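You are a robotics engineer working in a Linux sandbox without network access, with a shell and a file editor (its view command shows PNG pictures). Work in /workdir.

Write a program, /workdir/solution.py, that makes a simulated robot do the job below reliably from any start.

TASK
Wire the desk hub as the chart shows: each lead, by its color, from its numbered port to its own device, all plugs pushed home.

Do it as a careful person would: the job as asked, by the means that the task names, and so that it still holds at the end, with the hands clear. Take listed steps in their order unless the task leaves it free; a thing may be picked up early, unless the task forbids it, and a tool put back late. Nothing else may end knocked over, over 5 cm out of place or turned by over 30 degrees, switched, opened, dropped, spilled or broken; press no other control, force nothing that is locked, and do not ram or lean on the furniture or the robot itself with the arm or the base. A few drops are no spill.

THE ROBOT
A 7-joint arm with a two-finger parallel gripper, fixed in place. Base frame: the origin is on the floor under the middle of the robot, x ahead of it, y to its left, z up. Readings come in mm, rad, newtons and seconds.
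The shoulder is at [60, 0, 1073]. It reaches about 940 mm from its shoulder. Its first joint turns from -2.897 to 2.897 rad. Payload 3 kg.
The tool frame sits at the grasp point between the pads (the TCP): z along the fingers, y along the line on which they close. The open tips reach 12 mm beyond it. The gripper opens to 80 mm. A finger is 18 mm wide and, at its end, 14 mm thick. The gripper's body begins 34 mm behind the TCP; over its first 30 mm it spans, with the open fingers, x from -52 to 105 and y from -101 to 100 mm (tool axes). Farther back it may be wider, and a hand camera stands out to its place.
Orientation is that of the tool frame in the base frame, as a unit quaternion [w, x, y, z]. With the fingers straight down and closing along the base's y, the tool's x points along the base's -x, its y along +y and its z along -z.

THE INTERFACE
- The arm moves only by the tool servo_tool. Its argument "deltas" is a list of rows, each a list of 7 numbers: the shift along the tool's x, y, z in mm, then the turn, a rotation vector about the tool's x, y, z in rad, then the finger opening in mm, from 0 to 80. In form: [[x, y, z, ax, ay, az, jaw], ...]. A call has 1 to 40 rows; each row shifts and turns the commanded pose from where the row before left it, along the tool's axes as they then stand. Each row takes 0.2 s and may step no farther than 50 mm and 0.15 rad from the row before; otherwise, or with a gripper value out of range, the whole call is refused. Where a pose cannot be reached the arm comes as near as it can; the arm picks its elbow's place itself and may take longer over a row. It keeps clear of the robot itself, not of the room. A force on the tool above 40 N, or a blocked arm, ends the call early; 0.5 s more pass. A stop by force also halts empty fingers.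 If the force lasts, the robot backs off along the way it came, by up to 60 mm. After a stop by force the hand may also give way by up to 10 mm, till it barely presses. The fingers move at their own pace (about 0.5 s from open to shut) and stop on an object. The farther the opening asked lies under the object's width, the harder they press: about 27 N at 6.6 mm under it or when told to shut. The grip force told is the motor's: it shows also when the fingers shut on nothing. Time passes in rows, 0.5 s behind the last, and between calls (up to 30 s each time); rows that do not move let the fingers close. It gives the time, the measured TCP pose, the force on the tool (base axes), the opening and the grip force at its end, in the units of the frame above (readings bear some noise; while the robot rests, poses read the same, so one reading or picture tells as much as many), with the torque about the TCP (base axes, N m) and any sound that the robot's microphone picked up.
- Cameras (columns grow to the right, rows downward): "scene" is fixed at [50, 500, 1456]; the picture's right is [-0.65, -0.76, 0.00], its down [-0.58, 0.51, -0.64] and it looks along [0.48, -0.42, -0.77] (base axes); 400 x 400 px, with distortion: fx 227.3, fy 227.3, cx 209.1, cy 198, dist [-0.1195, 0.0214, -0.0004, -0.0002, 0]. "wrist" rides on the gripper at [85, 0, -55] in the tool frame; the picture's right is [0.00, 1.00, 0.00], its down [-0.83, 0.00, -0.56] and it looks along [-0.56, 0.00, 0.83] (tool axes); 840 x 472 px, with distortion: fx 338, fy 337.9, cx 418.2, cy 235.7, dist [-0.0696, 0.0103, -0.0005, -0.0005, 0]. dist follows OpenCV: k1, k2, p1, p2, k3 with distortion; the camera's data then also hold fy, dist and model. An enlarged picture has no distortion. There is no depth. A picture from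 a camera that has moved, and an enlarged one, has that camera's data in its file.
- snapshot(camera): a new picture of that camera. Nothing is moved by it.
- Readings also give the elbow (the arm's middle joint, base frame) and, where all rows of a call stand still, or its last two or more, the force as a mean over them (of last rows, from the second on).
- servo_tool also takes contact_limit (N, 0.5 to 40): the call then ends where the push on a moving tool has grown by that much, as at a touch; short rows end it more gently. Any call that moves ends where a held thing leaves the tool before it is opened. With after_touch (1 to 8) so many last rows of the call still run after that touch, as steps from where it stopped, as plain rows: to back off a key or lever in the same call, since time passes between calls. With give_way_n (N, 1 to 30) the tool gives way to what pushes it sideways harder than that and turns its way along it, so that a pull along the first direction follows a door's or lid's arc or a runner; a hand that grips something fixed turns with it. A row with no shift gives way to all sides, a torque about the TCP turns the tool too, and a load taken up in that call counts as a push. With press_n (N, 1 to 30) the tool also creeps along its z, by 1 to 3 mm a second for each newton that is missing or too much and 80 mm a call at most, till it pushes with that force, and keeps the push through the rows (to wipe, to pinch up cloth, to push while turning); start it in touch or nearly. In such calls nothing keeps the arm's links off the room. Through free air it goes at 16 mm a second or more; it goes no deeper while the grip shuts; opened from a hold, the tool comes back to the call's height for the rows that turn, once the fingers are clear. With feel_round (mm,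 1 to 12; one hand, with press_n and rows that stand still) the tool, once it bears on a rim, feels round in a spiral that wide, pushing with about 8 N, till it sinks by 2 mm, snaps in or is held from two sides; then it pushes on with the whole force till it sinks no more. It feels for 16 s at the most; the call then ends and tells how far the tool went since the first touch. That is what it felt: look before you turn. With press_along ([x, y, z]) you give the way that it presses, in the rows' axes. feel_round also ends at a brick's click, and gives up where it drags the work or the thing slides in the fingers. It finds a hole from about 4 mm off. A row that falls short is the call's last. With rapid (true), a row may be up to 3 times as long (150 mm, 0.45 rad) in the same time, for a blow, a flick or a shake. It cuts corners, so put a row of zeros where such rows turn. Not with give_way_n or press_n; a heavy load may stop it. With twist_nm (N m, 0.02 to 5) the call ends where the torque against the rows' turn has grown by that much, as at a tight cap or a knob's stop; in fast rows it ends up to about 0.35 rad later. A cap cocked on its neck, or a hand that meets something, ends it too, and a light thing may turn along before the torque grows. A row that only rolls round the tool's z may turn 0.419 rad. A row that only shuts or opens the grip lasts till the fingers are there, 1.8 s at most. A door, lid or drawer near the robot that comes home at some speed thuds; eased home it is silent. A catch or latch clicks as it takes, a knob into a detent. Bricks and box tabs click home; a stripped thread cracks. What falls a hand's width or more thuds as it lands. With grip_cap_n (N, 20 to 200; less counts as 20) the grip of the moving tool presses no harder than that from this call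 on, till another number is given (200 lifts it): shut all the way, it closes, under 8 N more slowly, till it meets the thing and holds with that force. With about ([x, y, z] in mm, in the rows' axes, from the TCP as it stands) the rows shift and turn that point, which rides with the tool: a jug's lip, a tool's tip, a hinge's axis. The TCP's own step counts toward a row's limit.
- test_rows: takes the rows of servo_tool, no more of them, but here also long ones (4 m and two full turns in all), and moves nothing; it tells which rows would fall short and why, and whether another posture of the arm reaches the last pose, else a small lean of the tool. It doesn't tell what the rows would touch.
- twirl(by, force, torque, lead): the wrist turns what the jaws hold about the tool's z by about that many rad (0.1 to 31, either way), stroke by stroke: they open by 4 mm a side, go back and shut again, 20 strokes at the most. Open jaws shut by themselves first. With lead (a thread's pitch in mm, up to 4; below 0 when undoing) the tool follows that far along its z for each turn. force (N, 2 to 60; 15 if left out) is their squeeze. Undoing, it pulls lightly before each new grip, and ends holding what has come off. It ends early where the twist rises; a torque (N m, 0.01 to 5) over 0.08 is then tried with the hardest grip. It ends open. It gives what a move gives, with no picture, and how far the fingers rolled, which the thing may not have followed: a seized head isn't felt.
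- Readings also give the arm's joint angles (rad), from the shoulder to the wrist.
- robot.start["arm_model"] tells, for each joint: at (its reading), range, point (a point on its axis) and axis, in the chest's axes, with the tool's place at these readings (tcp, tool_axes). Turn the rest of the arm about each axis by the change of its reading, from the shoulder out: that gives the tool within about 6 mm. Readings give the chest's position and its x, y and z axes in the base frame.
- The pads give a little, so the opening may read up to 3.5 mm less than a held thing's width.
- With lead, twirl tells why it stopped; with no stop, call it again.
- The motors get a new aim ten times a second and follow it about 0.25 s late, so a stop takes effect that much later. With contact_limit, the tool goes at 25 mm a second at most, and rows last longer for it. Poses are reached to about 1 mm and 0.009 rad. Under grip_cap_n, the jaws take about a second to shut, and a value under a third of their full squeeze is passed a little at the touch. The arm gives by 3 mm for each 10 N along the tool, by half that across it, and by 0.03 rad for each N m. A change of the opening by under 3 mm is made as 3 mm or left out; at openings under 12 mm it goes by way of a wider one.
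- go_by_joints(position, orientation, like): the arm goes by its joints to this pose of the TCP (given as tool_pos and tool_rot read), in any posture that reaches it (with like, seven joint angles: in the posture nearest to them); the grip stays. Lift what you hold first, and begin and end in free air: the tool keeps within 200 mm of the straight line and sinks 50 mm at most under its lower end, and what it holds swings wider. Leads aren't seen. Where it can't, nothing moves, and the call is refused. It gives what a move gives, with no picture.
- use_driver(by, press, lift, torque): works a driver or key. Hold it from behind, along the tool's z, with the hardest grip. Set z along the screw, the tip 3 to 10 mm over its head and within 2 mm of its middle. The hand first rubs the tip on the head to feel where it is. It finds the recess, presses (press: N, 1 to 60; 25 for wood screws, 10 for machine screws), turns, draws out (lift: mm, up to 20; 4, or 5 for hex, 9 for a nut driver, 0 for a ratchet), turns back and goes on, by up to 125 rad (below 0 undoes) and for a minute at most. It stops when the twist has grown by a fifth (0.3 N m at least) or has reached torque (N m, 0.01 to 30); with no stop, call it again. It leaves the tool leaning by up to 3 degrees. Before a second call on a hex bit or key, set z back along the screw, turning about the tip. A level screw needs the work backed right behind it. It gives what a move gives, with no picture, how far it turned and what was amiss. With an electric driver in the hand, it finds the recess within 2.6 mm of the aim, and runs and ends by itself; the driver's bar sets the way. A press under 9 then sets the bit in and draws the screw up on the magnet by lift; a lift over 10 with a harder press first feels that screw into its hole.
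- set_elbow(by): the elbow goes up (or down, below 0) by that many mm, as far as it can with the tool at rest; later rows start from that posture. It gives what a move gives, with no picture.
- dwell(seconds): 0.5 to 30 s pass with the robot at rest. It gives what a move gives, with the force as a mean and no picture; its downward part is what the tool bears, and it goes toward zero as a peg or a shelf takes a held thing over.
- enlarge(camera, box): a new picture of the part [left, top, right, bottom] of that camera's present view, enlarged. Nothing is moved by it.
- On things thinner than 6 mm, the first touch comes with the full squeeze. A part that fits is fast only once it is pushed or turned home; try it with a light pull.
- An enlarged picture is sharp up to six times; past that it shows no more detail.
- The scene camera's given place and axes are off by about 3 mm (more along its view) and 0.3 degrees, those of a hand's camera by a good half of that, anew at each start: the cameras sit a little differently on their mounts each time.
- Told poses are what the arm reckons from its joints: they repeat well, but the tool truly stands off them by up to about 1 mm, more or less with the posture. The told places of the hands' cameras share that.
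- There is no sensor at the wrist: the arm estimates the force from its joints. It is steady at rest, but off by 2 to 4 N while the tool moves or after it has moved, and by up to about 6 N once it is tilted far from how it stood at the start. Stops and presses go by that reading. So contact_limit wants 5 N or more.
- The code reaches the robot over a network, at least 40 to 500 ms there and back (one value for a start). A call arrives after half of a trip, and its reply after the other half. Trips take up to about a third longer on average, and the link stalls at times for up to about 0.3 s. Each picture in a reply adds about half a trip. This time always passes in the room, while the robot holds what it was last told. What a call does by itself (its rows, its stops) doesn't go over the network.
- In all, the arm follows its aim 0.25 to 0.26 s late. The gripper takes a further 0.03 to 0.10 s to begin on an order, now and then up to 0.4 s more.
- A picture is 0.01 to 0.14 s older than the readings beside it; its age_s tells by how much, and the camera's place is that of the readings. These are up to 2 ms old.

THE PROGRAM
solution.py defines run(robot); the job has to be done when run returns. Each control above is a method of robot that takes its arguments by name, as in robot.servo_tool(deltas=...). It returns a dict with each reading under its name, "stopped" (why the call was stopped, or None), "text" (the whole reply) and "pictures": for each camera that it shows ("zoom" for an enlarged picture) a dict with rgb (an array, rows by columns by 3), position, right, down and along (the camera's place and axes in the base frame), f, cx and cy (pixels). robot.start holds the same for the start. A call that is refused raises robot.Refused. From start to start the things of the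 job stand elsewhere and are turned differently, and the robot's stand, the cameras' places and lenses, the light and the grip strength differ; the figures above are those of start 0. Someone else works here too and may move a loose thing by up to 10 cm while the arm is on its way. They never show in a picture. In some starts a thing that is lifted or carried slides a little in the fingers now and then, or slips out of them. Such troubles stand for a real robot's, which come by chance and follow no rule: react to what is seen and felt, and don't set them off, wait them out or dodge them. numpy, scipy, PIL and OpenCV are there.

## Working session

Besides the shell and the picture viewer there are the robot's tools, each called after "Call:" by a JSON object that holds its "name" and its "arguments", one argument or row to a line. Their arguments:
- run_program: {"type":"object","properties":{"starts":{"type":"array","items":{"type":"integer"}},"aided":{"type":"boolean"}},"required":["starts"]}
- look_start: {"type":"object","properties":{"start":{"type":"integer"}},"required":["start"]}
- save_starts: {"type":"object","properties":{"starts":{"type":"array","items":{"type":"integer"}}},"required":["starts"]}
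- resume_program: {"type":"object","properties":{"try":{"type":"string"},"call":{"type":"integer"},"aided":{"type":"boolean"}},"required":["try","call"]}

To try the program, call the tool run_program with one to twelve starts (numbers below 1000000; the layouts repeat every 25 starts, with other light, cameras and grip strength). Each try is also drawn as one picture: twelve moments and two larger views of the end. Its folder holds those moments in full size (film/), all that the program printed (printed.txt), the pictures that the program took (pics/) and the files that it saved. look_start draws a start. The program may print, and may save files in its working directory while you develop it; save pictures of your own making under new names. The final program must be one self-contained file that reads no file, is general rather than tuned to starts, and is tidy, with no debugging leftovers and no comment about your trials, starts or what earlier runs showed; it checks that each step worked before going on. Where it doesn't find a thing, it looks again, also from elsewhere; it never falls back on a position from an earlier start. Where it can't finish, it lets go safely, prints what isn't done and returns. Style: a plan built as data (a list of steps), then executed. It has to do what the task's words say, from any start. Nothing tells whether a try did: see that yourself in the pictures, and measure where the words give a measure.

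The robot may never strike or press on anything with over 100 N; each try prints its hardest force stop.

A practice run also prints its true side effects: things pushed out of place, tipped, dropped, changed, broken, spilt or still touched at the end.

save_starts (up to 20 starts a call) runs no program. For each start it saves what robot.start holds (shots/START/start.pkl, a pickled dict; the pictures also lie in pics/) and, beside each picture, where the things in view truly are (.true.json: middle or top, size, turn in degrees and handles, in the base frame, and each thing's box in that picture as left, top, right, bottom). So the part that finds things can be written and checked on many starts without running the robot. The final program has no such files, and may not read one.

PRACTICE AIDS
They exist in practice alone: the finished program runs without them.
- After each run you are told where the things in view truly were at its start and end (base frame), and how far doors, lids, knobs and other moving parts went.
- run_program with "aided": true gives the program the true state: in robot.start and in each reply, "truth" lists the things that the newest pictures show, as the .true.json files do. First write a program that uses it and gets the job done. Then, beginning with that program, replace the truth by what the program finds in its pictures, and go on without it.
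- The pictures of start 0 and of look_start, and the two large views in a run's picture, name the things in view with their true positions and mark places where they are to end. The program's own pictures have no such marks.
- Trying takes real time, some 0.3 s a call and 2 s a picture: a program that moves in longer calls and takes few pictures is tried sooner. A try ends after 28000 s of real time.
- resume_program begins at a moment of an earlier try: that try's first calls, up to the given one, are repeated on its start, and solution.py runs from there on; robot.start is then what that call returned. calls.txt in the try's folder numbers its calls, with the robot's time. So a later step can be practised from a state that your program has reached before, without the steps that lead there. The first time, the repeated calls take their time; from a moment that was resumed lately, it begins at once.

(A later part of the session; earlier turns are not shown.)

```bash
cd /workdir && cat src/b2_fit.py src/c_chart.py src/d_leads.py
```

```text
def search_rig(views):
    """The shift and turn of the rig frame that puts the most sockets on dark spots, and how dark."""
    inner = grid([0], [-0.25, 0, 0.25], [0]).reshape(-1, 3)
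    ring = np.array([[0, -1, 0], [0, 1, 0], [0, 0, -1], [0, 0, 1]], float)
    shifts = grid(np.arange(-10, 10.1), np.arange(-12, 12.1), [0]).reshape(-1, 3)
    yaws = np.radians(np.arange(-5, 5.01, 0.15))
    scores = np.zeros((len(yaws), len(shifts)))
    grays = [view.log_gray(1.0) for view in views]
    for socket in SOCKETS:
        centre, size = socket.centre, np.array([0, *socket.size])
        nearest = np.argmin([np.linalg.norm(view.pose.p - centre) for view in views])
        probes = centre + np.vstack([inner * size, ring * (size / 2 + 4)])
        turned = np.array([level_pose([0, 0, 0], yaw).apply(probes) for yaw in yaws])
        values = views[nearest].sample(turned[:, None] + shifts[:, None], grays[nearest])
        scores += np.clip(values[..., 3:].min(-1) - values[..., :3].mean(-1), 0, 0.4) / len(SOCKETS)
    i, j = np.unravel_index(scores.argmax(), scores.shape)
    return level_pose(shifts[j], yaws[i]), scores[i, j]


def sight_socket(view, socket, reach=5.0):
    """The pixel of a socket's middle, or None where no dark opening shows near its place."""
    cell, size = 0.25, np.array(socket.size)
    axes = [np.arange(-round(half / cell), round(half / cell) + 1) * cell for half in size / 2 + 3 + reach]
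    points = socket.centre + grid([0], *axes)[0]
    pixels = view.project(points)
    if not view.clear(pixels).all() or abs(view.pose.p[1] - socket.y) > -1.1 * view.pose.p[0]:
        return None
    pad = round(reach / cell)
    offsets = np.abs(grid(axes[0][pad:-pad], axes[1][pad:-pad]))
    template = 1 / (1 + np.exp(-2 * (offsets - size / 2).max(-1)))
    match = cv2.matchTemplate(sample(view.log_gray(), pixels), template.astype(np.float32), cv2.TM_CCOEFF_NORMED)
    if match.max() < 0.6:
        return None
    middle = np.array(ndimage.center_of_mass(np.maximum(match - match.max() + 0.03, 0))) * cell - reach
    return view.project(socket.centre + [0, *middle]) if np.abs(middle).max() < reach - 0.5 else None


def fit_rig(views, rig, mount):
    """Refine the rig's pose and the camera's seat on the hand from sockets seen in base-frame views."""
    sightings = [(view, socket, sight_socket(view.moved(rig, mount), socket)) for view in views for socket in SOCKETS]
    sightings = [sighting for sighting in sightings if sighting[2] is not None]

    def poses(values):
        return rig @ level_pose(values[:3], values[3]), small_pose(values[4:])

    def residuals(values):
        frame, seat = poses(values)
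        misses = [view.moved(frame, seat).project(socket.centre) - pixel for view, socket, pixel in sightings]
        priors = np.r_[frame.p[2] - DESK_Z, values[4:] / MOUNT_SPREAD]
        return np.r_[np.ravel(misses) / 0.5, priors]

    fit = least_squares(residuals, np.zeros(10), x_scale=[1, 1, 1, 0.003, *MOUNT_SPREAD], loss="soft_l1", f_scale=2)
    return *poses(fit.x), {socket for _, socket, _ in sightings}


# ---------------------------------------------------------------- colors and the chart


def hue_and_saturation(rgb):
    a, b = rgb[..., 0] - (rgb[..., 1] + rgb[..., 2]) / 2, (rgb[..., 1] - rgb[..., 2]) * np.sqrt(0.75)
    return np.arctan2(b, a), np.hypot(a, b) / (rgb.max(-1) + 0.15)


def chart_points(across, heights):
    points = grid([0.0], across, heights)[0]
    points[..., 0] = (points[..., 2] - CHART_BAR[1]) * np.tan(CHART_LEAN)
    return points


def locate_chart(view):
    """The chart's pose, from the dark bar that carries its port numbers, and that bar's contrast."""
    half_width, middle, half_height = CHART_BAR
    across, up = np.linspace(-1, 1, 7), np.linspace(-0.6, 0.6, 3)

    def outline(margin):
        long_sides = chart_points(across * (half_width - 10), middle + np.array([-1, 1]) * (half_height + margin))
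        short_sides = chart_points(np.array([-1, 1]) * (half_width + margin), middle + up * half_height)
        return np.vstack([long_sides.reshape(-1, 3), short_sides.reshape(-1, 3)])

    gray, best = view.log_gray(), (0.0, None)
    places = grid(np.arange(80, 240, 4.0), np.arange(-140, 140, 2.0), [0]).reshape(-1, 1, 3)
    for yaw in np.radians(np.arange(-12, 12.1, 1.5)):
        inner, outer = (view.sample(places + outline(m) @ turn_about(2, yaw).T, gray) for m in (-3, 3))
        scores = np.clip(outer - inner, -0.2, 1.0).mean(-1)
        if scores.max() > best[0]:
            best = (scores.max(), level_pose(places[scores.argmax(), 0], yaw))
    return best


def read_line_ends(view, pitch, height):
    """The color of each of the six lines where they run upright, left to right; None if unclear."""
    tints = []
    for across in (2.5 - np.arange(6)) * pitch:
        paper = view.sample(chart_points(across + np.array([-18, -15, 15, 18]), [height])[:, 0])
        strip = view.sample(chart_points(across + np.arange(-7.0, 8), height + np.arange(-2.0, 3))).mean(1)
        strip = ndimage.uniform_filter1d(strip, 3, axis=0) / np.median(paper, 0)
        hue, saturation = hue_and_saturation(strip)
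        tints.append((hue[saturation.argmax()], saturation.max()))
    hue, saturation = np.array(tints).T
    strength = np.clip(saturation / np.median(saturation), 0, 1)
    costs = np.array([strength if name == "white" else np.maximum(1 - strength, np.abs(wrap(hue - HUES[name])) / 0.5)
                      for name in COLORS]).clip(0, 1).T
    lines, colors = linear_sum_assignment(costs)
    return [COLORS[i] for i in colors] if costs[lines, colors].max() < 0.75 else None


def read_chart(view):
    """The port and the device of each lead's color; None if the chart can't be read in this view."""
    contrast, sheet = locate_chart(view)
    if contrast < 0.3:
        return None
    ports, devices = (read_line_ends(view.moved(sheet), *ends) for ends in (CHART_PORT_ENDS, CHART_DEVICE_ENDS))
    if not ports or not devices:
        return None
    return {color: (PORTS[ports.index(color)], DEVICES[devices.index(color)]) for color in COLORS}


# ---------------------------------------------------------------- finding plugs


@dataclass(frozen=True)
class Plug:
    """Plug axes: x toward its tip, z up, the origin in the middle of its body's front."""
    color: str
    pose: Pose
    width: float
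    misfit: float


class LeadView:
    """How much each pixel of a rig-frame view shows each lead's color, and where that can be told."""

    def __init__(self, view, seated=()):
        self.view = view
        rows, cols = view.rgb.shape[:2]
        pixels = grid(np.arange(0.0, rows, 4), np.arange(0.0, cols, 4))[..., ::-1] + 1.5
        rays = view.rays(pixels)
        on_desk = (view.pose.p - rays * view.pose.p[2] / np.minimum(rays[..., 2:], -1e-3))[..., :2]
        desk = view.clear(pixels) & ((on_desk > WORK_LOW) & (on_desk < WORK_HIGH)).all(-1)
        self.known = cv2.resize(np.float32(desk), (cols, rows))
        for socket in seated:
            blank_out(self.known, view, level_pose(socket.centre), plug_parts(socket.plug_width, 1.5)[:2])

        def shrunk(image):
            return cv2.resize(image, desk.shape[::-1], interpolation=cv2.INTER_AREA)

        self.desk_color = np.median(shrunk(view.rgb)[desk], 0)
        rgb = cv2.GaussianBlur(view.rgb, (0, 0), 0.7) / self.desk_color
        self.masks = color_masks(rgb)
        colored, gray = sum(self.masks.values()), np.float32(rgb.mean(-1))
        bare = desk & ~ndimage.binary_dilation(shrunk(colored) > 0.1, iterations=2)
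        filled = shrunk(gray)[tuple(ndimage.distance_transform_edt(~bare, return_indices=True)[1])]
        kernel = 2 * round(5 * view.focal[0] / view.pose.p[2]) + 5
        level = cv2.resize(np.float32(cv2.medianBlur(np.uint8((100 * filled).clip(1, 255)), kernel)), (cols, rows))
        self.masks["white"] = ((100 * gray / level - 1.15) / 0.3).clip(0, 1) * (1 - colored)
        self.any_lead = colored + self.masks["white"]

    def evidence(self, color):
        """Per pixel: the color's mask, and the weight it has where no other lead or thing is in the way."""
        mask = self.masks[color]
        return np.dstack([mask, self.known * (1 - 2 * (self.any_lead - mask)).clip(0, 1), self.known])


def color_masks(rgb):
    hue, saturation = hue_and_saturation(rgb)
    nearest = np.argmin([np.abs(wrap(hue - HUES[name])) for name in HUES], 0)
    return {name: np.float32(nearest == i) * np.float32(2 * saturation / SATURATIONS[name] - 0.5).clip(0, 1)
            for i, name in enumerate(HUES)}


def color_maps(looks, color, points):
    """How much all views, and the views on average, show the color at these points; half where it is hidden."""
    mask, weight, known = np.moveaxis([look.view.sample(points, look.evidence(color)) for look in looks], -1, 0)
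    in_sight = known.sum(0) > 1.5
    hull = (1 - weight * (1 - mask)).min(0) * (0.5 + 0.5 * weight.max(0))
    return hull * in_sight, ((weight * mask).sum(0) + 0.05) / (weight.sum(0) + 0.1) * in_sight


def guess_plugs(looks, color, low, high):
    """Level poses between two corners on the desk where the color has a plug's shape, the best first."""
    axes = [np.arange(a - 50.0, b + 50.0) for a, b in zip(low, high)]
    top = color_maps(looks, color, grid(*axes, [10.0])[:, :, 0])[0]
    cord = cv2.dilate(color_maps(looks, color, grid(*axes, [6.5])[:, :, 0])[1], np.ones((3, 3)))
    cells = np.argwhere((cv2.blur(top, (9, 9)) > 0.55)[50:-50, 50:-50]) + 50
    cells = cells[cells.sum(1) % 2 == 0][:3000]
    if not len(cells):
        return []
    yaws = np.radians(np.arange(0, 360, 5))
    spins = np.array([turn_about(2, yaw)[:2, :2].T for yaw in yaws])

    def share(image, xs, ys):
        probes = grid(np.array(xs) + BODY_LENGTH / 2, ys).reshape(-1, 2)
        return sample(image, (cells[:, None, None] + probes @ spins)[..., ::-1]).mean(-1)

    body, behind = np.linspace(-BODY_LENGTH + 2, -2, 6), -BODY_LENGTH - np.array([5, 9, 13, 17, 21])
    scores = (share(top, body, [-5, 0, 5]) - 0.7 * share(top, body, [-12, 12]) - 0.5 * share(top, [3, 5], [-6.5, 6.5])
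              - 0.5 * share(top, behind[:2], [-7, 7]) + 0.5 * share(cord, behind, [0])
              - 0.3 * share(cord, [14, 18, 22], [0]) + 0.05 * np.cos(yaws))
    guesses, free = [], scores.max(1) > 0.8
    while free.any() and len(guesses) < 3:
        best = np.flatnonzero(free)[scores[free].max(1).argmax()]
        centre = level_pose([axes[0][cells[best, 0]], axes[1][cells[best, 1]], 5.5], yaws[scores[best].argmax()])
        guesses.append((scores[best].max(), centre @ level_pose([BODY_LENGTH / 2, 0, 0])))
        free &= np.abs((cells - cells[best]) @ centre.R[:2, :2] / [26, 11]).max(1) > 1
    return guesses


def bevelled_box(xs, half_width, half_height, bevel=0.9):
    corners = grid(xs, [-half_width, half_width], [-half_height, half_height]).reshape(-1, 3)
    inward = -np.sign(corners - corners.mean(0)) * bevel
    return np.vstack([corners + inward * (1 - axis) for axis in np.eye(3)])


def plug_parts(width, margin=0.0):
    """The corners of a plug's body, strain relief and tip."""
    parts = ((-BODY_LENGTH, 0, width / 2, PLUG_HEIGHT / 2), (-BODY_LENGTH - RELIEF_LENGTH, 2 - BODY_LENGTH, 3.8, 3.8),
             (-2, 10, 6.2, 2.4))
    return [bevelled_box([rear - margin, front + margin], y + margin, z + margin) for rear, front, y, z in parts]


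def blank_out(image, view, pose, parts):
    for part in parts:
        corners = view.project(pose.apply(part))
        if corners.min() > -500:
            cv2.fillConvexPoly(image, cv2.convexHull(np.int32(corners.round())), 0)


def coverage(view, points, pixels, softness=0.7):
    """How much the outline of a convex solid covers these pixels."""
    corners = view.project(points)
    corners = corners[cv2.convexHull(np.float32(corners), returnPoints=False)[:, 0]]
    normals = (np.roll(corners, -1, 0) - corners) @ [[0, -1], [1, 0]]
    normals /= np.linalg.norm(normals, axis=1, keepdims=True) + 1e-9
    outside = (pixels @ normals.T - (corners * normals).sum(1)).max(1)
    return 1 / (1 + np.exp(np.clip(outside / softness, -30, 30)))


def color_patches(looks, color, pose, margin):
    """Per view, the pixels round a plug at this pose that no other lead hides, with the color's mask there."""
    patches, around = [], pose.apply(bevelled_box([-BODY_LENGTH - margin, 6], 13.5, 8))
    for look in looks:
        corners = look.view.project(around)
        if look.view.inside(corners).any() and corners.min() > -500:
            pixels = grid(*(np.arange(a, b, 1.5) for a, b in zip(corners.min(0), corners.max(0)))).reshape(-1, 2)
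            mask, weight, _ = sample(look.evidence(color), pixels).T
            keep = (weight > 0.5) & (coverage(look.view, around, pixels) > 0.5)
            patches.append((look.view, pixels[keep], mask[keep]))
    return patches


def outline_misses(patches, color, pose, width):
    """Per pixel, how much more of the color shows than a plug explains. Of white, only the top is sure to show."""
    body, relief, tip = plug_parts(width)
    sure, maybe = (body[body[:, 2] > 0], [body, relief, tip]) if color == "white" else (body, [body, relief])
    misses = [np.zeros(0)]
    for view, pixels, mask in patches:
        most = np.max([coverage(view, pose.apply(part), pixels) for part in maybe], 0)
        misses.append(mask - np.clip(mask, coverage(view, pose.apply(sure), pixels), most))
    return np.concatenate(misses)


def fit_plug(looks, color, guess, widths):
    """The plug, of one of these widths, whose outline agrees best with the color in all views."""
    patches, usual, spread = color_patches(looks, color, guess, 6), np.mean(widths) - 0.6, 0.4 + np.ptp(widths)

    def residuals(values):
        misses = outline_misses(patches, color, guess @ small_pose(values), values[6])
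        return np.r_[misses, values[2:5] / [1.2, 0.06, 0.06], (values[6] - usual) / spread]

    fit = least_squares(residuals, [0] * 6 + [usual], x_scale=[1, 1, 1, 0.1, 0.1, 0.05, 1], ftol=1e-3, max_nfev=15)
    return Plug(color, guess @ small_pose(fit.x), fit.x[6] + 0.6, np.mean(fit.fun ** 2))


def find_plugs(looks, color, widths, low=WORK_LOW, high=WORK_HIGH):
    """The loose plugs of a color, the surest first."""
    plugs = [(score, fit_plug(looks, color, pose, widths)) for score, pose in guess_plugs(looks, color, low, high)]
    plugs = [(score - 5 * plug.misfit, plug) for score, plug in plugs if 9 < plug.width < 21 and plug.pose.p[2] < 20]
    return [plug for score, plug in sorted(plugs, key=lambda entry: -entry[0]) if score > 0.75]


def stand_out(look, color, socket):
    """How far a plug stands out of its socket, or None if it isn't in it."""
    seat, gaps = level_pose(socket.centre), np.arange(-2, 12, 0.5)
    patches = color_patches([look], color, seat, 16)
    misses = [outline_misses(patches, color, seat.shifted(x=-gap), socket.plug_width - 0.6) for gap in gaps]
    best = np.argmin([np.sum(miss ** 2) for miss in misses])
    shown = sum(np.sum(mask ** 2) for _, _, mask in patches)
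    return gaps[best] if np.sum(misses[best] ** 2) < 0.6 * shown else None


def find_clutter(looks, plug):
    """Places on the desk around a plug, in cells of CLUTTER_CELL, on or over which something else lies."""
    span = np.arange(-135, 135, CLUTTER_CELL)
    points = grid(span + plug.pose.p[0] - 30, span + plug.pose.p[1], [2, 5, 8, 11, 14, 18, 22, 26, 30, 34, 38])
    own, labels = COLORS.index(plug.color), []
    for look in looks:
        masks = [cv2.dilate(look.masks[name], np.ones((3, 3))) for name in COLORS]
        for mask in masks[own], masks[-1]:
            blank_out(mask, look.view, plug.pose, plug_parts(plug.width, 2.0))
        bare = np.float32(np.max(masks, 0) < 0.5)
        blank_out(bare, look.view, plug.pose, plug_parts(plug.width, 2.0))
        label = np.where(look.known > 0.5, np.argmax([np.full_like(bare, 0.5), bare, *masks], 0), 0)
        labels.append(sample(np.uint8(label), look.view.project(points), cv2.INTER_NEAREST))
    labels = np.array(labels)
    solid = (labels != 1).all(0)
    taken = np.array([solid & ((labels == i + 2).sum(0) >= 2) for i in range(len(COLORS))])
    x, y, _ = np.moveaxis(plug.pose.inverse().apply(points[:, :, 0]), -1, 0)
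    taken[own, (x < -BODY_LENGTH) & (x > -75) & (np.abs(y) < 1 - x / 8), :5] = False
    taken = taken.any(-1)
    strand = ndimage.binary_dilation(ndimage.binary_opening(taken[own], np.ones((2, 2))), iterations=7)
    taken[own] |= strand & (x > -BODY_LENGTH) & (x < 8) & (np.abs(y) < plug.width / 2)
    return points[:, :, 0][np.any(taken, 0)]
```

```bash
cd /workdir && cat src/e_arm.py src/f_grip.py
```

```text
# ---------------------------------------------------------------- the arm


def between(a, b, share):
    spin = Rotation.from_matrix(b.R @ a.R.T).as_rotvec()
    return Pose(a.p + share * (b.p - a.p), Rotation.from_rotvec(share * spin).as_matrix() @ a.R)


def apart(a, b):
    """Distance and angle between two poses."""
    return np.linalg.norm(a.p - b.p), Rotation.from_matrix(a.R @ b.R.T).magnitude()


class Arm:
    """Absolute moves and pictures, in a frame of choice, on top of the robot's relative rows."""

    def __init__(self, robot):
        self.robot = robot
        self.reading = robot.start
        self.frame, self.mount = STILL, STILL
        self.jaw = float(np.clip(robot.start["width"], 0, 80))
        self.sounds = []
        self._aim = self._measured()  # Estimate of the commanded pose, in the base frame.

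    def _measured(self):
        w, x, y, z = self.reading["tool_rot"]
        return Pose(np.array(self.reading["tool_pos"], float), Rotation.from_quat([x, y, z, w]).as_matrix())

    @property
    def pose(self):
        return self.frame.inverse() @ self._measured()

    @property
    def aim(self):
        return self.frame.inverse() @ self._aim

    @property
    def force(self):
        return self.frame.R.T @ np.array(self.reading["force"], float)

    @property
    def width(self):
        return self.reading["width"]

    def stretch(self, pose):
        """How far the wrist would be from the shoulder."""
        along, *across = ((self.frame @ pose).inverse().apply(SHOULDER) + [0, 0, WRIST_BACK])[::-1]
        return np.hypot(along, np.hypot(*across) - WRIST_ASIDE)

    def _take(self, reading):
        self.reading = reading
        self.sounds += re.findall("snap|pop", str(reading.get("heard")))
        if reading["stopped"]:
            self._aim = self._measured()
        return not reading["stopped"]

    def push(self, *poses, step=30.0, **options):
        """Command a path once, in rows of at most step mm; False if it was stopped."""
        rows = []
        for pose in poses:
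            start, goal = self._aim, self.frame @ pose
            distance, angle = apart(start, goal)
            count = int(max(distance / step, angle / 0.1)) + 1
            for i in range(count):
                row = between(start, goal, i / count).inverse() @ between(start, goal, (i + 1) / count)
                rows.append([*row.p, *Rotation.from_matrix(row.R).as_rotvec(), self.jaw])
            self._aim = goal
        rows = np.array(rows).tolist()
        return all(self._take(self.robot.servo_tool(deltas=rows[i:i + 40], **options)) for i in range(0, len(rows), 40))

    def move(self, *poses, within=3.0, **options):
        """Follow a free path; True if the tool ends within so many mm of its last pose."""
        for path in (poses, poses[-1:], poses[-1:]):
            if not self.push(*path, **options):
                return False
            distance, angle = apart(self.pose, poses[-1])
            self._aim = between(self._aim, self._measured(), 1.0 if distance > 1.6 or angle > 0.02 else 0.4)
            if distance <= within and angle <= 0.03:
                return True
        return False

    def travel(self, pose):
        """Go through free air with the elbow up, in hops short enough to stay near the straight line."""
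        start, goal = self._measured(), self.frame @ pose
        distance, angle = apart(start, goal)
        count = int(max(distance / 240, angle / 1.0)) + 1
        for i in range(count):
            hop = between(start, goal, (i + 1) / count)
            azimuth = np.arctan2(*(hop.p - SHOULDER)[1::-1])
            like = [azimuth, 0.3, 0.0, 2.2, 0.0, 0.7, np.clip(wrap(azimuth - hop.yaw + 0.75) - 0.75, -3.5, 2.0)]
            x, y, z, w = Rotation.from_matrix(hop.R).as_quat()
            try:
                self._take(self.robot.go_by_joints(position=hop.p.tolist(), orientation=[w, x, y, z], like=like))
                self._aim = self._measured()
            except self.robot.Refused:
                self.move(self.frame.inverse() @ hop)
        return apart(self.pose, pose)[0] < 5

    def feel_round(self, force):
        """Press toward the faces and feel for a hole."""
        along = (self.aim.R.T @ [1, 0, 0]).tolist()
        self._take(self.robot.servo_tool(deltas=[[0, 0, 0, 0, 0, 0, self.jaw]] * 5, press_n=force, press_along=along,
                                         feel_round=4.5))

    def set_jaw(self, opening):
        self.jaw = float(opening)
        self.push(self.aim)

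    def picture(self, box=None):
        """A base-frame view of the wrist camera, enlarged if a box is given."""
        if box is None:
            return View(self.robot.snapshot(camera="wrist")["pictures"]["wrist"])
        return View(self.robot.enlarge(camera="wrist", box=box)["pictures"]["zoom"])

    def look(self, box=None):
        return self.picture(box).moved(self.frame, self.mount)


# ---------------------------------------------------------------- choosing a grip


@dataclass(frozen=True)
class Hold:
    """Where the TCP is in a plug's axes: so far behind its front, so far above its axis, tilted by degrees."""
    back: float
    above: float
    tilt: float
    yaw: float = 0.0

    @property
    def hand(self):
        return hand_pose([-self.back, 0, self.above], self.yaw, self.tilt)


@dataclass(frozen=True)
class Grip:
    """The fingers come down so far ahead of the hold, then slide to it and shove other cords out of their way."""
    hold: Hold
    opening: float
    final: bool  # Fit to plug in with, not only to pull the plug clear.
    ahead: float
    entry_opening: float


def deepest(tilt):
    """The TCP's height with the fingertips just over the desk."""
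    return 12 * np.cos(np.radians(tilt)) + 9 * np.sin(np.radians(tilt)) + 0.9


def hand_points(opening):
    """Points all over the hand and between its fingers, in tool axes."""
    parts = [grid([-20, 20], np.linspace(-101, 101, 21), [-34, -50, -66, -82]),
             grid([-52, -40, -27], [-17, 0, 17], [-45, -57, -70, -82]),
             grid([-44, 44], [-44, 0, 44], [-108, -135, -160]),
             grid([77, 95, 107], [-12, 12], [-48, -77])]
    for z, outer in ((12, 14), (2, 14), (-8, 15), (-16, 24), (-24, 34), (-32, 42)):
        parts.append(grid([-9, 0, 9], np.linspace(-1, 1, 9) * (opening / 2 + outer), [z]))
    return np.vstack([part.reshape(-1, 3) for part in parts])


def clearance(hand, opening, seated=()):
    """The hand's least distance from the boxes and from the plugs that sit in these sockets."""
    x, y, z = hand.apply(hand_points(opening)).T
    gaps = [np.max([-x, np.abs(y - middle) - half, z - height], 0) for middle, half, height in BOXES]
    gaps += [np.max([-x - 45, np.abs(y - s.y) - s.plug_width / 2, z - SOCKET_Z - 6], 0) + 2 for s in seated]
    return np.min(gaps)


def can_insert(socket, hold):
    return hold.tilt < 40 and clearance(level_pose(socket.centre) @ hold.hand, socket.plug_width) >= 3


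def grip_options(socket):
    """Every grip worth trying on a socket's plug, with what it costs on a bare desk."""
    for back, tilt in product((8, 13, 17, 20, 24, 28, 31, 44, 52), (8, 14, 20, 25, 29)):
        straight = Hold(back, deepest(tilt) - PLUG_HEIGHT / 2, tilt)
        final = 15 < back < 32 and tilt > 10 and can_insert(socket, straight)
        base = abs(back - 21) / 5 + abs(tilt - 20) / 8 if final else 14 + 6 * (back > 40) + tilt / 10
        for yaw, gap, ahead in product((0, -12, 12, -24, 24), (5, 9, 14), (0, 8, 16, 26, 40, -10, -18, -28)):
            if ahead and not final:
                continue
            hold = replace(straight, yaw=np.radians(yaw))
            slack = gap + 18 * abs(np.sin(hold.yaw))
            opening = (socket.plug_width if back < 40 else 9) + slack
            entry_opening = 12 if back - ahead < -15 else 9 + slack if back - ahead > 43 else opening
            shove = 0 if not ahead else 2 + ahead / 16 if ahead > 0 else 3 - ahead / 8
            yield base + abs(yaw) / 9 + (14 - gap) / 6 + shove, Grip(hold, opening, final, ahead, entry_opening)


def on_desk(plug):
    return level_pose([*plug.pose.p[:2], PLUG_HEIGHT / 2], plug.pose.yaw)


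def grip_poses(plug, grip):
    """The hand where it comes down and where it shuts."""
    return [on_desk(plug) @ grip.hold.hand.shifted(x=ahead) for ahead in (grip.ahead, 0)]


def choose_grip(arm, plug, socket, clutter, seated, tried):
    """The least hindered grip on a loose plug and its cost; no grip if the hand can't get at it."""
    best = (np.inf, None)
    clutter = clutter[np.linalg.norm(clutter - plug.pose.p, axis=1) < 80]
    for cost, grip in sorted(grip_options(socket), key=lambda entry: entry[0]):
        if cost > best[0]:
            break
        entry, hand = grip_poses(plug, grip)
        tips = 12 * np.sin(np.radians(grip.hold.tilt))
        x, y, _ = np.abs(level_pose(entry.p, entry.yaw).inverse().apply(clutter) - [tips - 1, 0, 0]).T
        y -= grip.entry_opening / 2
        pinched, under, near = (x < 10) & (y < 0), (x < 10) & (y < 14), (x < 13) & (y < 17)
        cost += (2 * pinched.sum() + under.sum() + 0.25 * near.sum()) * CLUTTER_CELL ** 2 / 10
        cost += sum(7 * np.exp(-np.sum((old - entry.p)[:2] ** 2) / 80) for old in tried)
        if cost < best[0] and all(clearance(pose, grip.opening, seated) >= 4 and arm.stretch(pose) < MOST_STRETCH
                                  for pose in (hand, entry, entry.shifted(z=15), entry.shifted(z=30))):
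            best = (cost, grip)
    return best


def is_covered(plug, grip, clutter):
    """Whether a cord will lie over the plug in front of the fingers."""
    x, y, _ = plug.pose.inverse().apply(clutter).T
    return ((x > grip.ahead - grip.hold.back) & (x < 10) & (np.abs(y) < plug.width / 2)).sum() > 3


def free_place(plug, clutter):
    """A level pose near a plug, away from the faces and the desk's edge, with room for the fingers."""
    yaw = plug.pose.yaw - np.clip(plug.pose.yaw, -1.2, 1.2) * 0.7
    best = (np.inf, None)
    for dx, dy in product(range(-80, 30, 10), range(-70, 80, 10)):
        place = level_pose([plug.pose.p[0] + dx, plug.pose.p[1] + dy, PLUG_HEIGHT / 2], yaw)
        x, y, _ = np.abs(place.inverse().apply(clutter) - [-12, 0, 0]).T
        cost = (((x < 24) & (y < 30)).sum() + 0.2 * ((x < 36) & (y < 40)).sum()) * CLUTTER_CELL ** 2 / 10
        cost += abs(np.hypot(dx, dy) - 35) / 12 + max(place.p[0] + 70, 0) / 2 + max(WORK_LOW[1] + 55 - place.p[1], 0) / 2
        best = min(best, (cost, place), key=lambda entry: entry[0])
    return best[1]
```

```bash
cd /workdir && cat src/g_job.py src/z_dev.py
```

```text
# ---------------------------------------------------------------- the job


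@dataclass(frozen=True)
class Step:
    color: str
    socket: Socket

    def __str__(self):
        return f"{self.color} lead into {self.socket.name}"

    @property
    def plug(self):
        return self.color, self.socket.end


def hindrance(sockets, plug):
    """How much the cord between two sockets would hinder taking a plug; most where it runs along it."""
    t, (a, b) = np.linspace(0, 1, 60)[:, None], (np.array([-BODY_LENGTH - RELIEF_LENGTH, s.y]) for s in sockets)
    arcs = [a + (b - a) * t * t * (3 - 2 * t) - 4 * t * (1 - t) * [depth, 0] for depth in range(20, 200, 10)]
    arc = min(arcs, key=lambda arc: abs(np.linalg.norm(np.diff(arc, axis=0), axis=1).sum() - CORD_LENGTH))
    arc = np.vstack([np.linspace(a * [0, 1], a, 8, endpoint=False), arc, np.linspace(b, b * [0, 1], 8)[1:]])
    x, y, _ = plug.pose.inverse().apply(np.c_[arc, np.zeros(len(arc))]).T
    lengths = np.hypot(np.gradient(x), np.gradient(y)) + 2 * np.abs(np.gradient(x))
    return np.sum(lengths * np.exp(-((x + 18) / 32) ** 2 - (y / 28) ** 2)) / 50


def make_plan(wiring, plugs):
    """The steps, in an order that lays few cords over waiting plugs and carries no plug across its fellow."""
    covers = {(a, b): sum(hindrance(wiring[a], plug) for (color, _), plug in plugs.items() if color == b)
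              for a, b in permutations(wiring, 2)}
    plan = []
    for color in min(permutations(wiring), key=lambda order: sum(covers[pair] for pair in combinations(order, 2))):
        right, left = sorted(wiring[color], key=lambda socket: socket.y)
        ys = [plug.pose.p[1] for (name, _), plug in plugs.items() if name == color] or [0]
        leftward = left.y + right.y > 2 * np.mean(ys)
        plan += [Step(color, socket) for socket in ((left, right) if leftward else (right, left))]
    return plan


class Job:
    def __init__(self, robot):
        self.arm = Arm(robot)
        self.plugs = {}  # Each loose plug, by color and end, as it was last seen.
        self.seated = set()  # Steps that are done.
        self.tried = defaultdict(list)  # Per step, the places where the fingers came down in vain.
        self.pops_checked = 0

    @property
    def filled(self):
        return [step.socket for step in self.seated]

    # Getting to know the desk.

    def find_rig(self):
        """Look around for the hub, then measure the row of sockets; True once the arm works in rig axes."""
        arm = self.arm
        start = np.arctan2(*(arm.pose.p - SHOULDER)[1::-1])
        for turn in (None, 20, -25, 50, -60, 80, -90):
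            if turn is None:
                view = View(arm.robot.start["pictures"]["wrist"])
            else:
                azimuth = np.clip(start + np.radians(turn) * (1 if start >= 0 else -1), -2.3, 2.3)
                arm.frame = STILL
                arm.travel(hand_pose(SHOULDER + [400 * np.cos(azimuth), 400 * np.sin(azimuth), -10], azimuth, 10))
                view = arm.picture()
            contrast, rough = spot_hub(view)
            if contrast > 0.18 and self.measure_rig(rough):
                return True
        return False

    def measure_rig(self, rough):
        arm = self.arm
        arm.frame = rough
        stations = [(-150, 0, 240, 0, 20), (-110, 230, 140, 0, 20), (-110, 110, 140, -35, 20), (-110, 0, 140, 0, 20),
                    (-110, -110, 140, 35, 20), (-110, -230, 140, 0, 20)]
        views = []
        for x, y, z, yaw, tilt in stations:
            arm.travel(hand_pose([x, y, z], np.radians(yaw), tilt))
            views.append(arm.picture())
        shift, darkness = search_rig([view.moved(rough) for view in views[1::2]])
        if darkness < 0.25:
            return False
        arm.frame = rough @ shift
        for _ in range(2):
            arm.frame, arm.mount, seen = fit_rig(views, arm.frame, arm.mount)
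        return len(seen) >= 10

    def read_wiring(self):
        for x, y, z, tilt in ((-190, 0, 330, 40), (-130, 50, 330, 42), (-130, -50, 300, 45), (-220, 0, 360, 35)):
            self.arm.travel(hand_pose([x, y, z], 0, tilt))
            wiring = read_chart(self.arm.look())
            if wiring:
                return wiring
        return None

    def look_from(self, x, y, z, target_x):
        """A view of the desk with the camera at about this place, moved into the arm's range if need be."""
        arm = self.arm
        outward = np.r_[(arm.frame.R.T @ (arm.frame.apply([x, y, z]) - SHOULDER))[:2], 0]
        for shift in sorted(range(-300, 200, 10), key=abs):
            place = [x, y, z] + shift * outward / np.linalg.norm(outward)
            tilt = np.clip(np.degrees(np.arctan2(target_x - place[0], z)) - 24, -15, 25)
            station = hand_pose(place, 0, tilt) @ level_pose(-CAMERA_PLACE)
            station = station.shifted(z=max(0, 155 - station.p[2]) if station.p[0] > -70 else 0)
            short_of_chart = station.apply([[0, 0, 0], [0, 0, -WRIST_BACK]])[:, 0].max() < 15
            if short_of_chart and LEAST_STRETCH < arm.stretch(station) < MOST_STRETCH - 15:
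                break
        arm.travel(station)
        return arm.look()

    def survey(self, rows=(-255,)):
        """Look over the whole desk and note where the loose plugs are."""
        if self.arm.jaw < 70:
            self.arm.set_jaw(80)
        lanes, looks = np.linspace(-320, 380, 6)[::-1 if self.arm.pose.p[1] > 0 else 1], []
        for i, x in enumerate(rows):
            looks += [LeadView(self.look_from(x, y, 285, x + 100), self.filled) for y in lanes[::-1 if i % 2 else 1]]
        for color in COLORS:
            self.note_plugs(looks, color, WORK_LOW, WORK_HIGH)

    def note_plugs(self, looks, color, low, high):
        """Find a lead's loose plugs, tell them apart by width and former place, and return them."""
        loose = [(color, end) for end in PLUG_WIDTHS if all(step.plug != (color, end) for step in self.seated)]
        plugs = loose and find_plugs(looks, color, [PLUG_WIDTHS[end] for _, end in loose], low, high)[:len(loose)]
        if not plugs:
            return {}

        def doubt(plug, key):
            moved = np.linalg.norm(plug.pose.p - self.plugs[key].pose.p) if key in self.plugs else np.inf
            return abs(plug.width - PLUG_WIDTHS[key[1]]) + min(moved / 15, 1.5)

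        pairs = zip(*linear_sum_assignment([[doubt(plug, key) for key in loose] for plug in plugs]))
        found = {loose[j]: plugs[i] for i, j in pairs}
        self.plugs.update(found)
        return found

    def locate(self, step):
        """Look closely at a step's plug; returns it with the clutter around it, or None."""
        surveys = [(-255,), (-150, -370)]
        for _ in range(6):
            if step.plug not in self.plugs:
                if not surveys:
                    break
                self.survey(surveys.pop(0))
                continue
            x, y, _ = place = self.plugs[step.plug].pose.apply([-15, 0, 0])
            side = 90 if self.arm.pose.p[1] > y else -90
            looks = [LeadView(self.look_from(x + dx, y + dy, 205, x - 5), self.filled)
                     for dx, dy in ((-115, side), (-30, 0), (-115, -side))]
            low, high = np.maximum(place[:2] - 180, WORK_LOW), np.minimum(place[:2] + 180, WORK_HIGH)
            plug = self.note_plugs(looks, step.color, low, high).get(step.plug)
            if not plug:
                del self.plugs[step.plug]
            elif np.linalg.norm(plug.pose.apply([-15, 0, 0]) - place) < 45:
                return plug, find_clutter(looks, plug)
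        return None

    def check_seats(self):
        """Look at the plugs that were put in; push home those that stand out and strike off those that are gone."""
        self.pops_checked = self.arm.sounds.count("pop")
        lanes = np.linspace(-255, 255, 4)[::-1 if self.arm.pose.p[1] > 0 else 1]
        gaps = {}
        for lane in lanes:
            steps = [step for step in self.seated if min(lanes, key=lambda y: abs(y - step.socket.y + 1)) == lane]
            if steps:
                look = LeadView(self.look_from(-55, lane, 225, -30))
                gaps.update({step: stand_out(look, step.color, step.socket) for step in steps})
        for step, gap in gaps.items():
            if gap is None:
                self.seated.remove(step)
            elif gap > 6 and not self.reseat(step, gap):
                self.seated.remove(step)
        return gaps

    # Handling a plug.

    def connect(self, step):
        """One attempt at a step: take the plug and push it home, or else bring it to a better place."""
        arm, found = self.arm, self.locate(step)
        if not found:
            return False
        plug, clutter = found
        _, grip = choose_grip(arm, plug, step.socket, clutter, self.filled, self.tried[step])
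        if not grip:
            return False
        hold = self.take(plug, grip)
        self.tried[step].append(grip_poses(plug, grip)[0].p)
        if hold and grip.final and self.holds(PLUG_HEIGHT):
            self.turn_over(step, replace(hold, yaw=0.0), free_place(plug, clutter))
        elif not hold or not (self.holds(step.socket.plug_width) or (not grip.final and 2 < arm.width < 12)):
            self.let_go(grip.opening)
        else:
            hold = replace(hold, yaw=0.0)
            if is_covered(plug, grip, clutter):
                arm.push(arm.aim.shifted(*on_desk(plug).R @ [-32, 0, 1.5]), step=8, contact_limit=TUG)
            if not grip.final:
                self.lay_down(step, hold, free_place(plug, clutter))
            elif self.plug_in(step, hold):
                self.seated.add(step)
                del self.plugs[step.plug]
                self.let_go(step.socket.plug_width + 5)
                return True
            else:
                self.lay_down(step, hold, level_pose([min(arm.pose.p[0], -100), arm.pose.p[1], PLUG_HEIGHT / 2]))
        return False

    def holds(self, width):
        return abs(self.arm.width + PAD_GIVE - width) < 1.0

    def take(self, plug, grip):
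        """Lower the fingers round a plug and shut them; returns the hold, or None if they didn't get there."""
        arm = self.arm
        entry, hand = grip_poses(plug, grip)
        arm.travel(entry.shifted(z=130))
        arm.jaw = grip.entry_opening
        if not arm.move(entry.shifted(z=65)):
            return None
        top = plug.pose.apply(grid(np.linspace(-BODY_LENGTH + 4, -4, 6), [-3, 0, 3], [5]))
        look = LeadView(arm.look())
        mask, weight, _ = look.view.sample(top, look.evidence(plug.color)).T
        if (weight * (1 - mask)).mean() > 0.4 or not arm.move(entry.shifted(z=16), step=15, within=1.2):
            return None
        arm.push(entry, step=2, contact_limit=6)
        lacking = arm.pose.p[2] - entry.p[2]
        if lacking > 2.8:
            return None
        rise = max(lacking, 0) + 0.6 if arm.reading["stopped"] else 0
        if grip.entry_opening != grip.opening:
            arm.set_jaw(grip.opening)
        if grip.ahead or rise:
            arm.push(hand.shifted(z=rise), step=3, contact_limit=TUG)
        arm.set_jaw(0)
        x, _, z = on_desk(plug).inverse().apply(arm.pose.p)
        return replace(grip.hold, back=-x, above=z)

    def lay_down(self, step, hold, place):
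        arm, hand = self.arm, place @ hold.hand
        if arm.width > 1:
            height = max(arm.pose.p[2], hand.p[2] + 8)
            arm.move(arm.aim.shifted(z=height - arm.aim.p[2]), hand.shifted(z=height - hand.p[2]), step=12,
                     contact_limit=TUG)
            arm.push(arm.aim.shifted(z=hand.p[2] + 0.5 - arm.aim.p[2]), step=4, contact_limit=6)
        self.note_let_go(step, hold)
        self.let_go(max(arm.width + 8, 14))

    def turn_over(self, step, hold, place):
        """Tip a plug that stands on its edge onto its face, by letting it go aslant just over the desk."""
        arm, side = self.arm, (-1) ** len(self.tried[step])
        over = place.shifted(z=44)
        aslant = over @ Pose(np.zeros(3), turn_about(0, side * np.radians(47))) @ hold.hand
        if clearance(aslant, 30, self.filled) > 5:
            arm.move(arm.aim.shifted(z=44), over @ hold.hand, aslant, step=12, contact_limit=TUG)
        self.note_let_go(step, hold)
        arm.set_jaw(30)
        arm.move(over.shifted(z=30) @ hold.hand)
        self.let_go(30)

    def note_let_go(self, step, hold):
        pose = self.arm.pose @ hold.hand.inverse()
        self.plugs[step.plug] = replace(self.plugs[step.plug], pose=level_pose([*pose.p[:2], PLUG_HEIGHT / 2], pose.yaw))

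    def let_go(self, opening):
        """Open the fingers and draw the hand up and away from the faces."""
        arm = self.arm
        arm.set_jaw(max(opening, arm.width))
        up = arm.aim.shifted(x=-8, z=30)
        arm.move(up, step=10)
        arm.move(Pose(np.array([min(up.p[0] - 20, -70), up.p[1], 150]), up.R))
        arm.set_jaw(80)

    def seat_pose(self, socket, hold):
        """A plug's pose in a socket. A round plug is rolled about its axis where that brings it within reach."""
        for roll in range(0, 31, 2) if socket.size[0] == socket.size[1] else [0]:
            seat = Pose(socket.centre, turn_about(0, np.sign(socket.y) * np.radians(roll)))
            if self.arm.stretch(seat.shifted(x=3) @ hold.hand) < MOST_STRETCH:
                break
        return seat

    def carry(self, *poses):
        """Take the held plug along a path; False if it slips out or its cord holds it back."""
        arm = self.arm
        for pose in poses:
            for _ in range(3):
                start = arm.aim
                if arm.move(pose, step=20, contact_limit=TUG):
                    break
                if arm.width < 9:
                    return False
                if np.linalg.norm(arm.force) > 0.8 * TUG:
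                    arm.push(between(arm.aim, start, min(1, 30 / (apart(arm.aim, start)[0] + 1))), step=10)
            else:
                return False
        return True

    def plug_in(self, step, hold):
        """Carry the held plug to its socket and push it home; True once it has snapped in."""
        arm, socket = self.arm, step.socket
        seat = self.seat_pose(socket, hold)
        raised = Pose(np.array([min(arm.aim.p[0], -85), arm.aim.p[1], CARRY_Z]), arm.aim.R)
        before = seat.shifted(x=-65) @ hold.hand
        if not self.carry(arm.aim.shifted(z=14), raised, before.shifted(z=CARRY_Z - before.p[2])):
            return False
        for attempt in range(3):
            if not self.carry(seat.shifted(x=-33, z=22) @ hold.hand, seat.shifted(x=-33, z=-7) @ hold.hand):
                break
            if not self.holds(socket.plug_width):
                break
            arm.look(HAND_BOX)
            arm.move(seat.shifted(x=-socket.tip - 3) @ hold.hand, step=8, within=0.7)
            if self.push_home(seat @ hold.hand):
                return True
            arm.push(Pose(arm.aim.p - [25, 0, 0], arm.aim.R), step=4)
        arm.move(Pose(np.array([min(arm.aim.p[0], -70), arm.aim.p[1], 70]), arm.aim.R), step=12, contact_limit=TUG)
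        return False

    def push_home(self, home):
        """Push straight; if the plug doesn't snap in, feel for the socket and push again."""
        arm = self.arm
        heard = len(arm.sounds)

        def snapped():
            return "snap" in arm.sounds[heard:]

        arm.push(home.shifted(x=5), step=2, contact_limit=26)
        if not snapped():
            arm.feel_round(24)
        if not snapped():
            arm.push(Pose(np.r_[home.p[0] + 7, arm.pose.p[1:]], home.R), step=2, contact_limit=30)
        if snapped() and arm.force[0] < -7:
            arm.push(arm.aim.shifted(x=0.17 * (arm.force[0] + 5)))
        return snapped()

    def reseat(self, step, gap):
        """Take a plug that stands out of its socket and push it home."""
        arm, hold = self.arm, Hold(27, 8, 29)
        home = self.seat_pose(step.socket, hold) @ hold.hand
        arm.travel(home.shifted(x=-45, z=110))
        arm.jaw = step.socket.plug_width + 5
        if arm.move(home.shifted(x=-gap - 5, z=35)) and arm.move(home.shifted(x=-gap), step=4, contact_limit=6):
            arm.set_jaw(0)
            arm.push(home.shifted(x=7), step=2, contact_limit=28)
        pushed = self.holds(step.socket.plug_width)
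        self.let_go(step.socket.plug_width + 5)
        return pushed

    def execute(self, plan):
        """Go through the plan, coming back to steps that failed or came undone; returns those still open."""
        for _ in range(4):
            for step in plan:
                for _ in range(3):
                    if step in self.seated:
                        break
                    self.connect(step)
                    if self.arm.sounds.count("pop") > self.pops_checked:
                        self.check_seats()
            self.check_seats()
            if len(self.seated) == len(plan):
                break
        return [step for step in plan if step not in self.seated]


def run(robot):
    job = Job(robot)
    wiring = job.find_rig() and job.read_wiring()
    if not wiring:
        print("Not done: the hub or its chart was not found; no lead is plugged in.")
        return
    job.survey()
    missing = job.execute(make_plan(wiring, job.plugs))
    job.look_from(-230, 0, 330, -60)
    print("Not done: " + "; ".join(map(str, missing)) if missing else "All six leads are plugged in.")


# ================= development logging (not part of the final program)
import pickle, time, traceback
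_run = run


def run(robot):
    out = open('log.txt', 'w'); data = []; st = dict(n=0, job=None, truth={})
    np.set_printoptions(precision=1, suppress=True, linewidth=250)
    def P(*a): print(*a, file=out); out.flush()
    def fmt(v):
        if isinstance(v, Pose): return f'{v.p}@{np.degrees(v.yaw):.0f}'
        if isinstance(v, Plug): return f'Plug({v.color} {fmt(v.pose)} w{v.width:.1f} m{v.misfit:.3f} roll{np.degrees(np.arcsin(v.pose.R[2,1])):.0f} pitch{np.degrees(np.arcsin(v.pose.R[2,0])):.0f})'
        if isinstance(v, Hold): return f'Hold(b{v.back:.1f} a{v.above:.1f} t{v.tilt:.1f} y{np.degrees(v.yaw):.0f})'
        if isinstance(v, Grip): return f'Grip({fmt(v.hold)} o{v.opening:.0f} ahead{v.ahead} eo{v.entry_opening:.0f} {"final" if v.final else "drag"})'
        if isinstance(v, Step): return v.color + '>' + v.socket.name.replace(' ', '')
        if isinstance(v, Socket): return v.name
        if isinstance(v, np.ndarray): return str(v) if v.size < 7 else f'arr{v.shape}'
        if isinstance(v, (list, tuple)): return '[' + ' '.join(fmt(x) for x in v[:12]) + ']'
        if isinstance(v, dict): return '{' + ' '.join(f'{fmt(k)}:{fmt(x)}' for k, x in v.items()) + '}'
        if isinstance(v, (LeadView, View)): return f'v{getattr(getattr(v, "view", v), "n", "")}'
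        if isinstance(v, (Job, Arm)): return ''
        if isinstance(v, (float, np.floating)): return f'{v:.2f}'
        return str(v)
    class Proxy:
        def __getattr__(self, name):
            f = getattr(robot, name)
            if name in ('start', 'Refused'): return f
            def call(**kw):
                try: r = f(**kw)
                except robot.Refused as e:
                    P('      REFUSED', name, e); raise
                st['n'] += 1; arm = st['job'].arm
                for t in r.get('truth') or []: st['truth'][t['name']] = (st['n'], t)
                if 'tool_pos' in r:
                    F = arm.frame.R.T @ r['force']; p = arm.frame.inverse().apply(r['tool_pos'])
                    opts = {k: v for k, v in kw.items() if k in ('contact_limit', 'feel_round', 'press_n')}
                    q = np.array(r['joint angles'])
                    if name != 'go_by_joints' or r['stopped'] or r.get('heard') or abs(q[2]) > .8:
                        P(f"      #{st['n']} t{r['clock']:.0f} {name[:5]} p{p} F{F} w{r['width']} {opts or ''} {r.get('heard') or ''} {(r['stopped'] or '')[:110]}", f'q{q}' if abs(q[2]) > .8 else '')
                elif 'pictures' in r:
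                    data.append(dict(n=st['n'], kind=name, frame=(arm.frame.p, arm.frame.R), mount=(arm.mount.p, arm.mount.R), tool=(arm.pose.p, arm.pose.R), width=arm.width, truth=r.get('truth'), ctx=dict(st.get('ctx', {}))))
                return r
            return call
    def wrap_fn(owner, name):
        f = getattr(owner, name) if owner else globals()[name]
        def g(*a, **k):
            loud = name in LOUD
            if name == 'connect' and a[0].arm.reading['clock'] > 1000: raise TimeoutError('dev time limit')
            if loud: P(f'{"" if name == "connect" else "  "}> #{st["n"]} {name}', fmt(a))
            if name == 'plug_in': st['ctx'] = dict(color=a[1].color, socket=a[1].socket.name, hold=(a[2].back, a[2].above, a[2].tilt))
            r = f(*a, **k)
            extra = f'cost {choose_grip_raw.cost:.1f}' if name == 'choose_grip' and hasattr(choose_grip_raw, 'cost') else ''
            P(f'  < #{st["n"]} {name}', fmt(a[1:3]) if name in ('note_plugs',) else '', '->', fmt(r), extra)
            if name == 'measure_rig': P('  rig', fmt(a[0].arm.frame), 'mount', a[0].arm.mount.p)
            if name == 'locate' and r:
                nm = f'{a[1].color} {a[1].socket.end} plug'
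                if nm in st['truth']:
                    n, t = st['truth'][nm]; fr = a[0].arm.frame
                    P(f'    truth #{n} in plug axes', r[0].pose.inverse().apply(fr.inverse().apply(t['centre'])), 'dyaw', round(np.degrees(wrap(np.radians(t.get('yaw', 0) + 90) - fr.yaw - r[0].pose.yaw)), 1), 'tilt', t.get('tilt'))
                data.append(dict(n=st['n'], kind='locate', color=a[1].color, plug=(r[0].pose.p, r[0].pose.R, r[0].width), clutter=r[1].astype(np.float32)))
            return r
        if owner: setattr(owner, name, g)
        else: globals()[name] = g
    LOUD = ('connect', 'plug_in', 'lay_down', 'survey', 'turn_over', 'reseat')
    choose_grip_raw = choose_grip
    for name in ('find_rig', 'measure_rig', 'read_wiring', 'survey', 'note_plugs', 'locate', 'make_plan', 'connect', 'take', 'lay_down', 'plug_in', 'push_home', 'seat_pose', 'check_seats', 'line_up', 'reseat', 'turn_over', 'carry'):
        if hasattr(Job, name): wrap_fn(Job, name)
    for name in ('choose_grip', 'is_covered', 'measure_hold', 'spot_hub', 'search_rig', 'make_plan'):
        if name in globals(): wrap_fn(None, name)
    init = Job.__init__
    def init2(self, r): init(self, r); st['job'] = self
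    Job.__init__ = init2
    pic = Arm.picture
    def pic2(self, box=None):
        v = pic(self, box); v.n = st['n']; return v
    Arm.picture = pic2
    t0 = time.process_time()
    try: _run(Proxy())
    except TimeoutError: print('DEV TIME LIMIT', [str(s) for s in st['job'].seated].__len__())
    except Exception:
        P(traceback.format_exc()); print('CRASH', traceback.format_exc()[-400:])
    finally:
        P('cpu', time.process_time() - t0, 'sounds', ''.join(x[0] for x in st['job'].arm.sounds)); pickle.dump(data, open('log.pkl', 'wb'))
```

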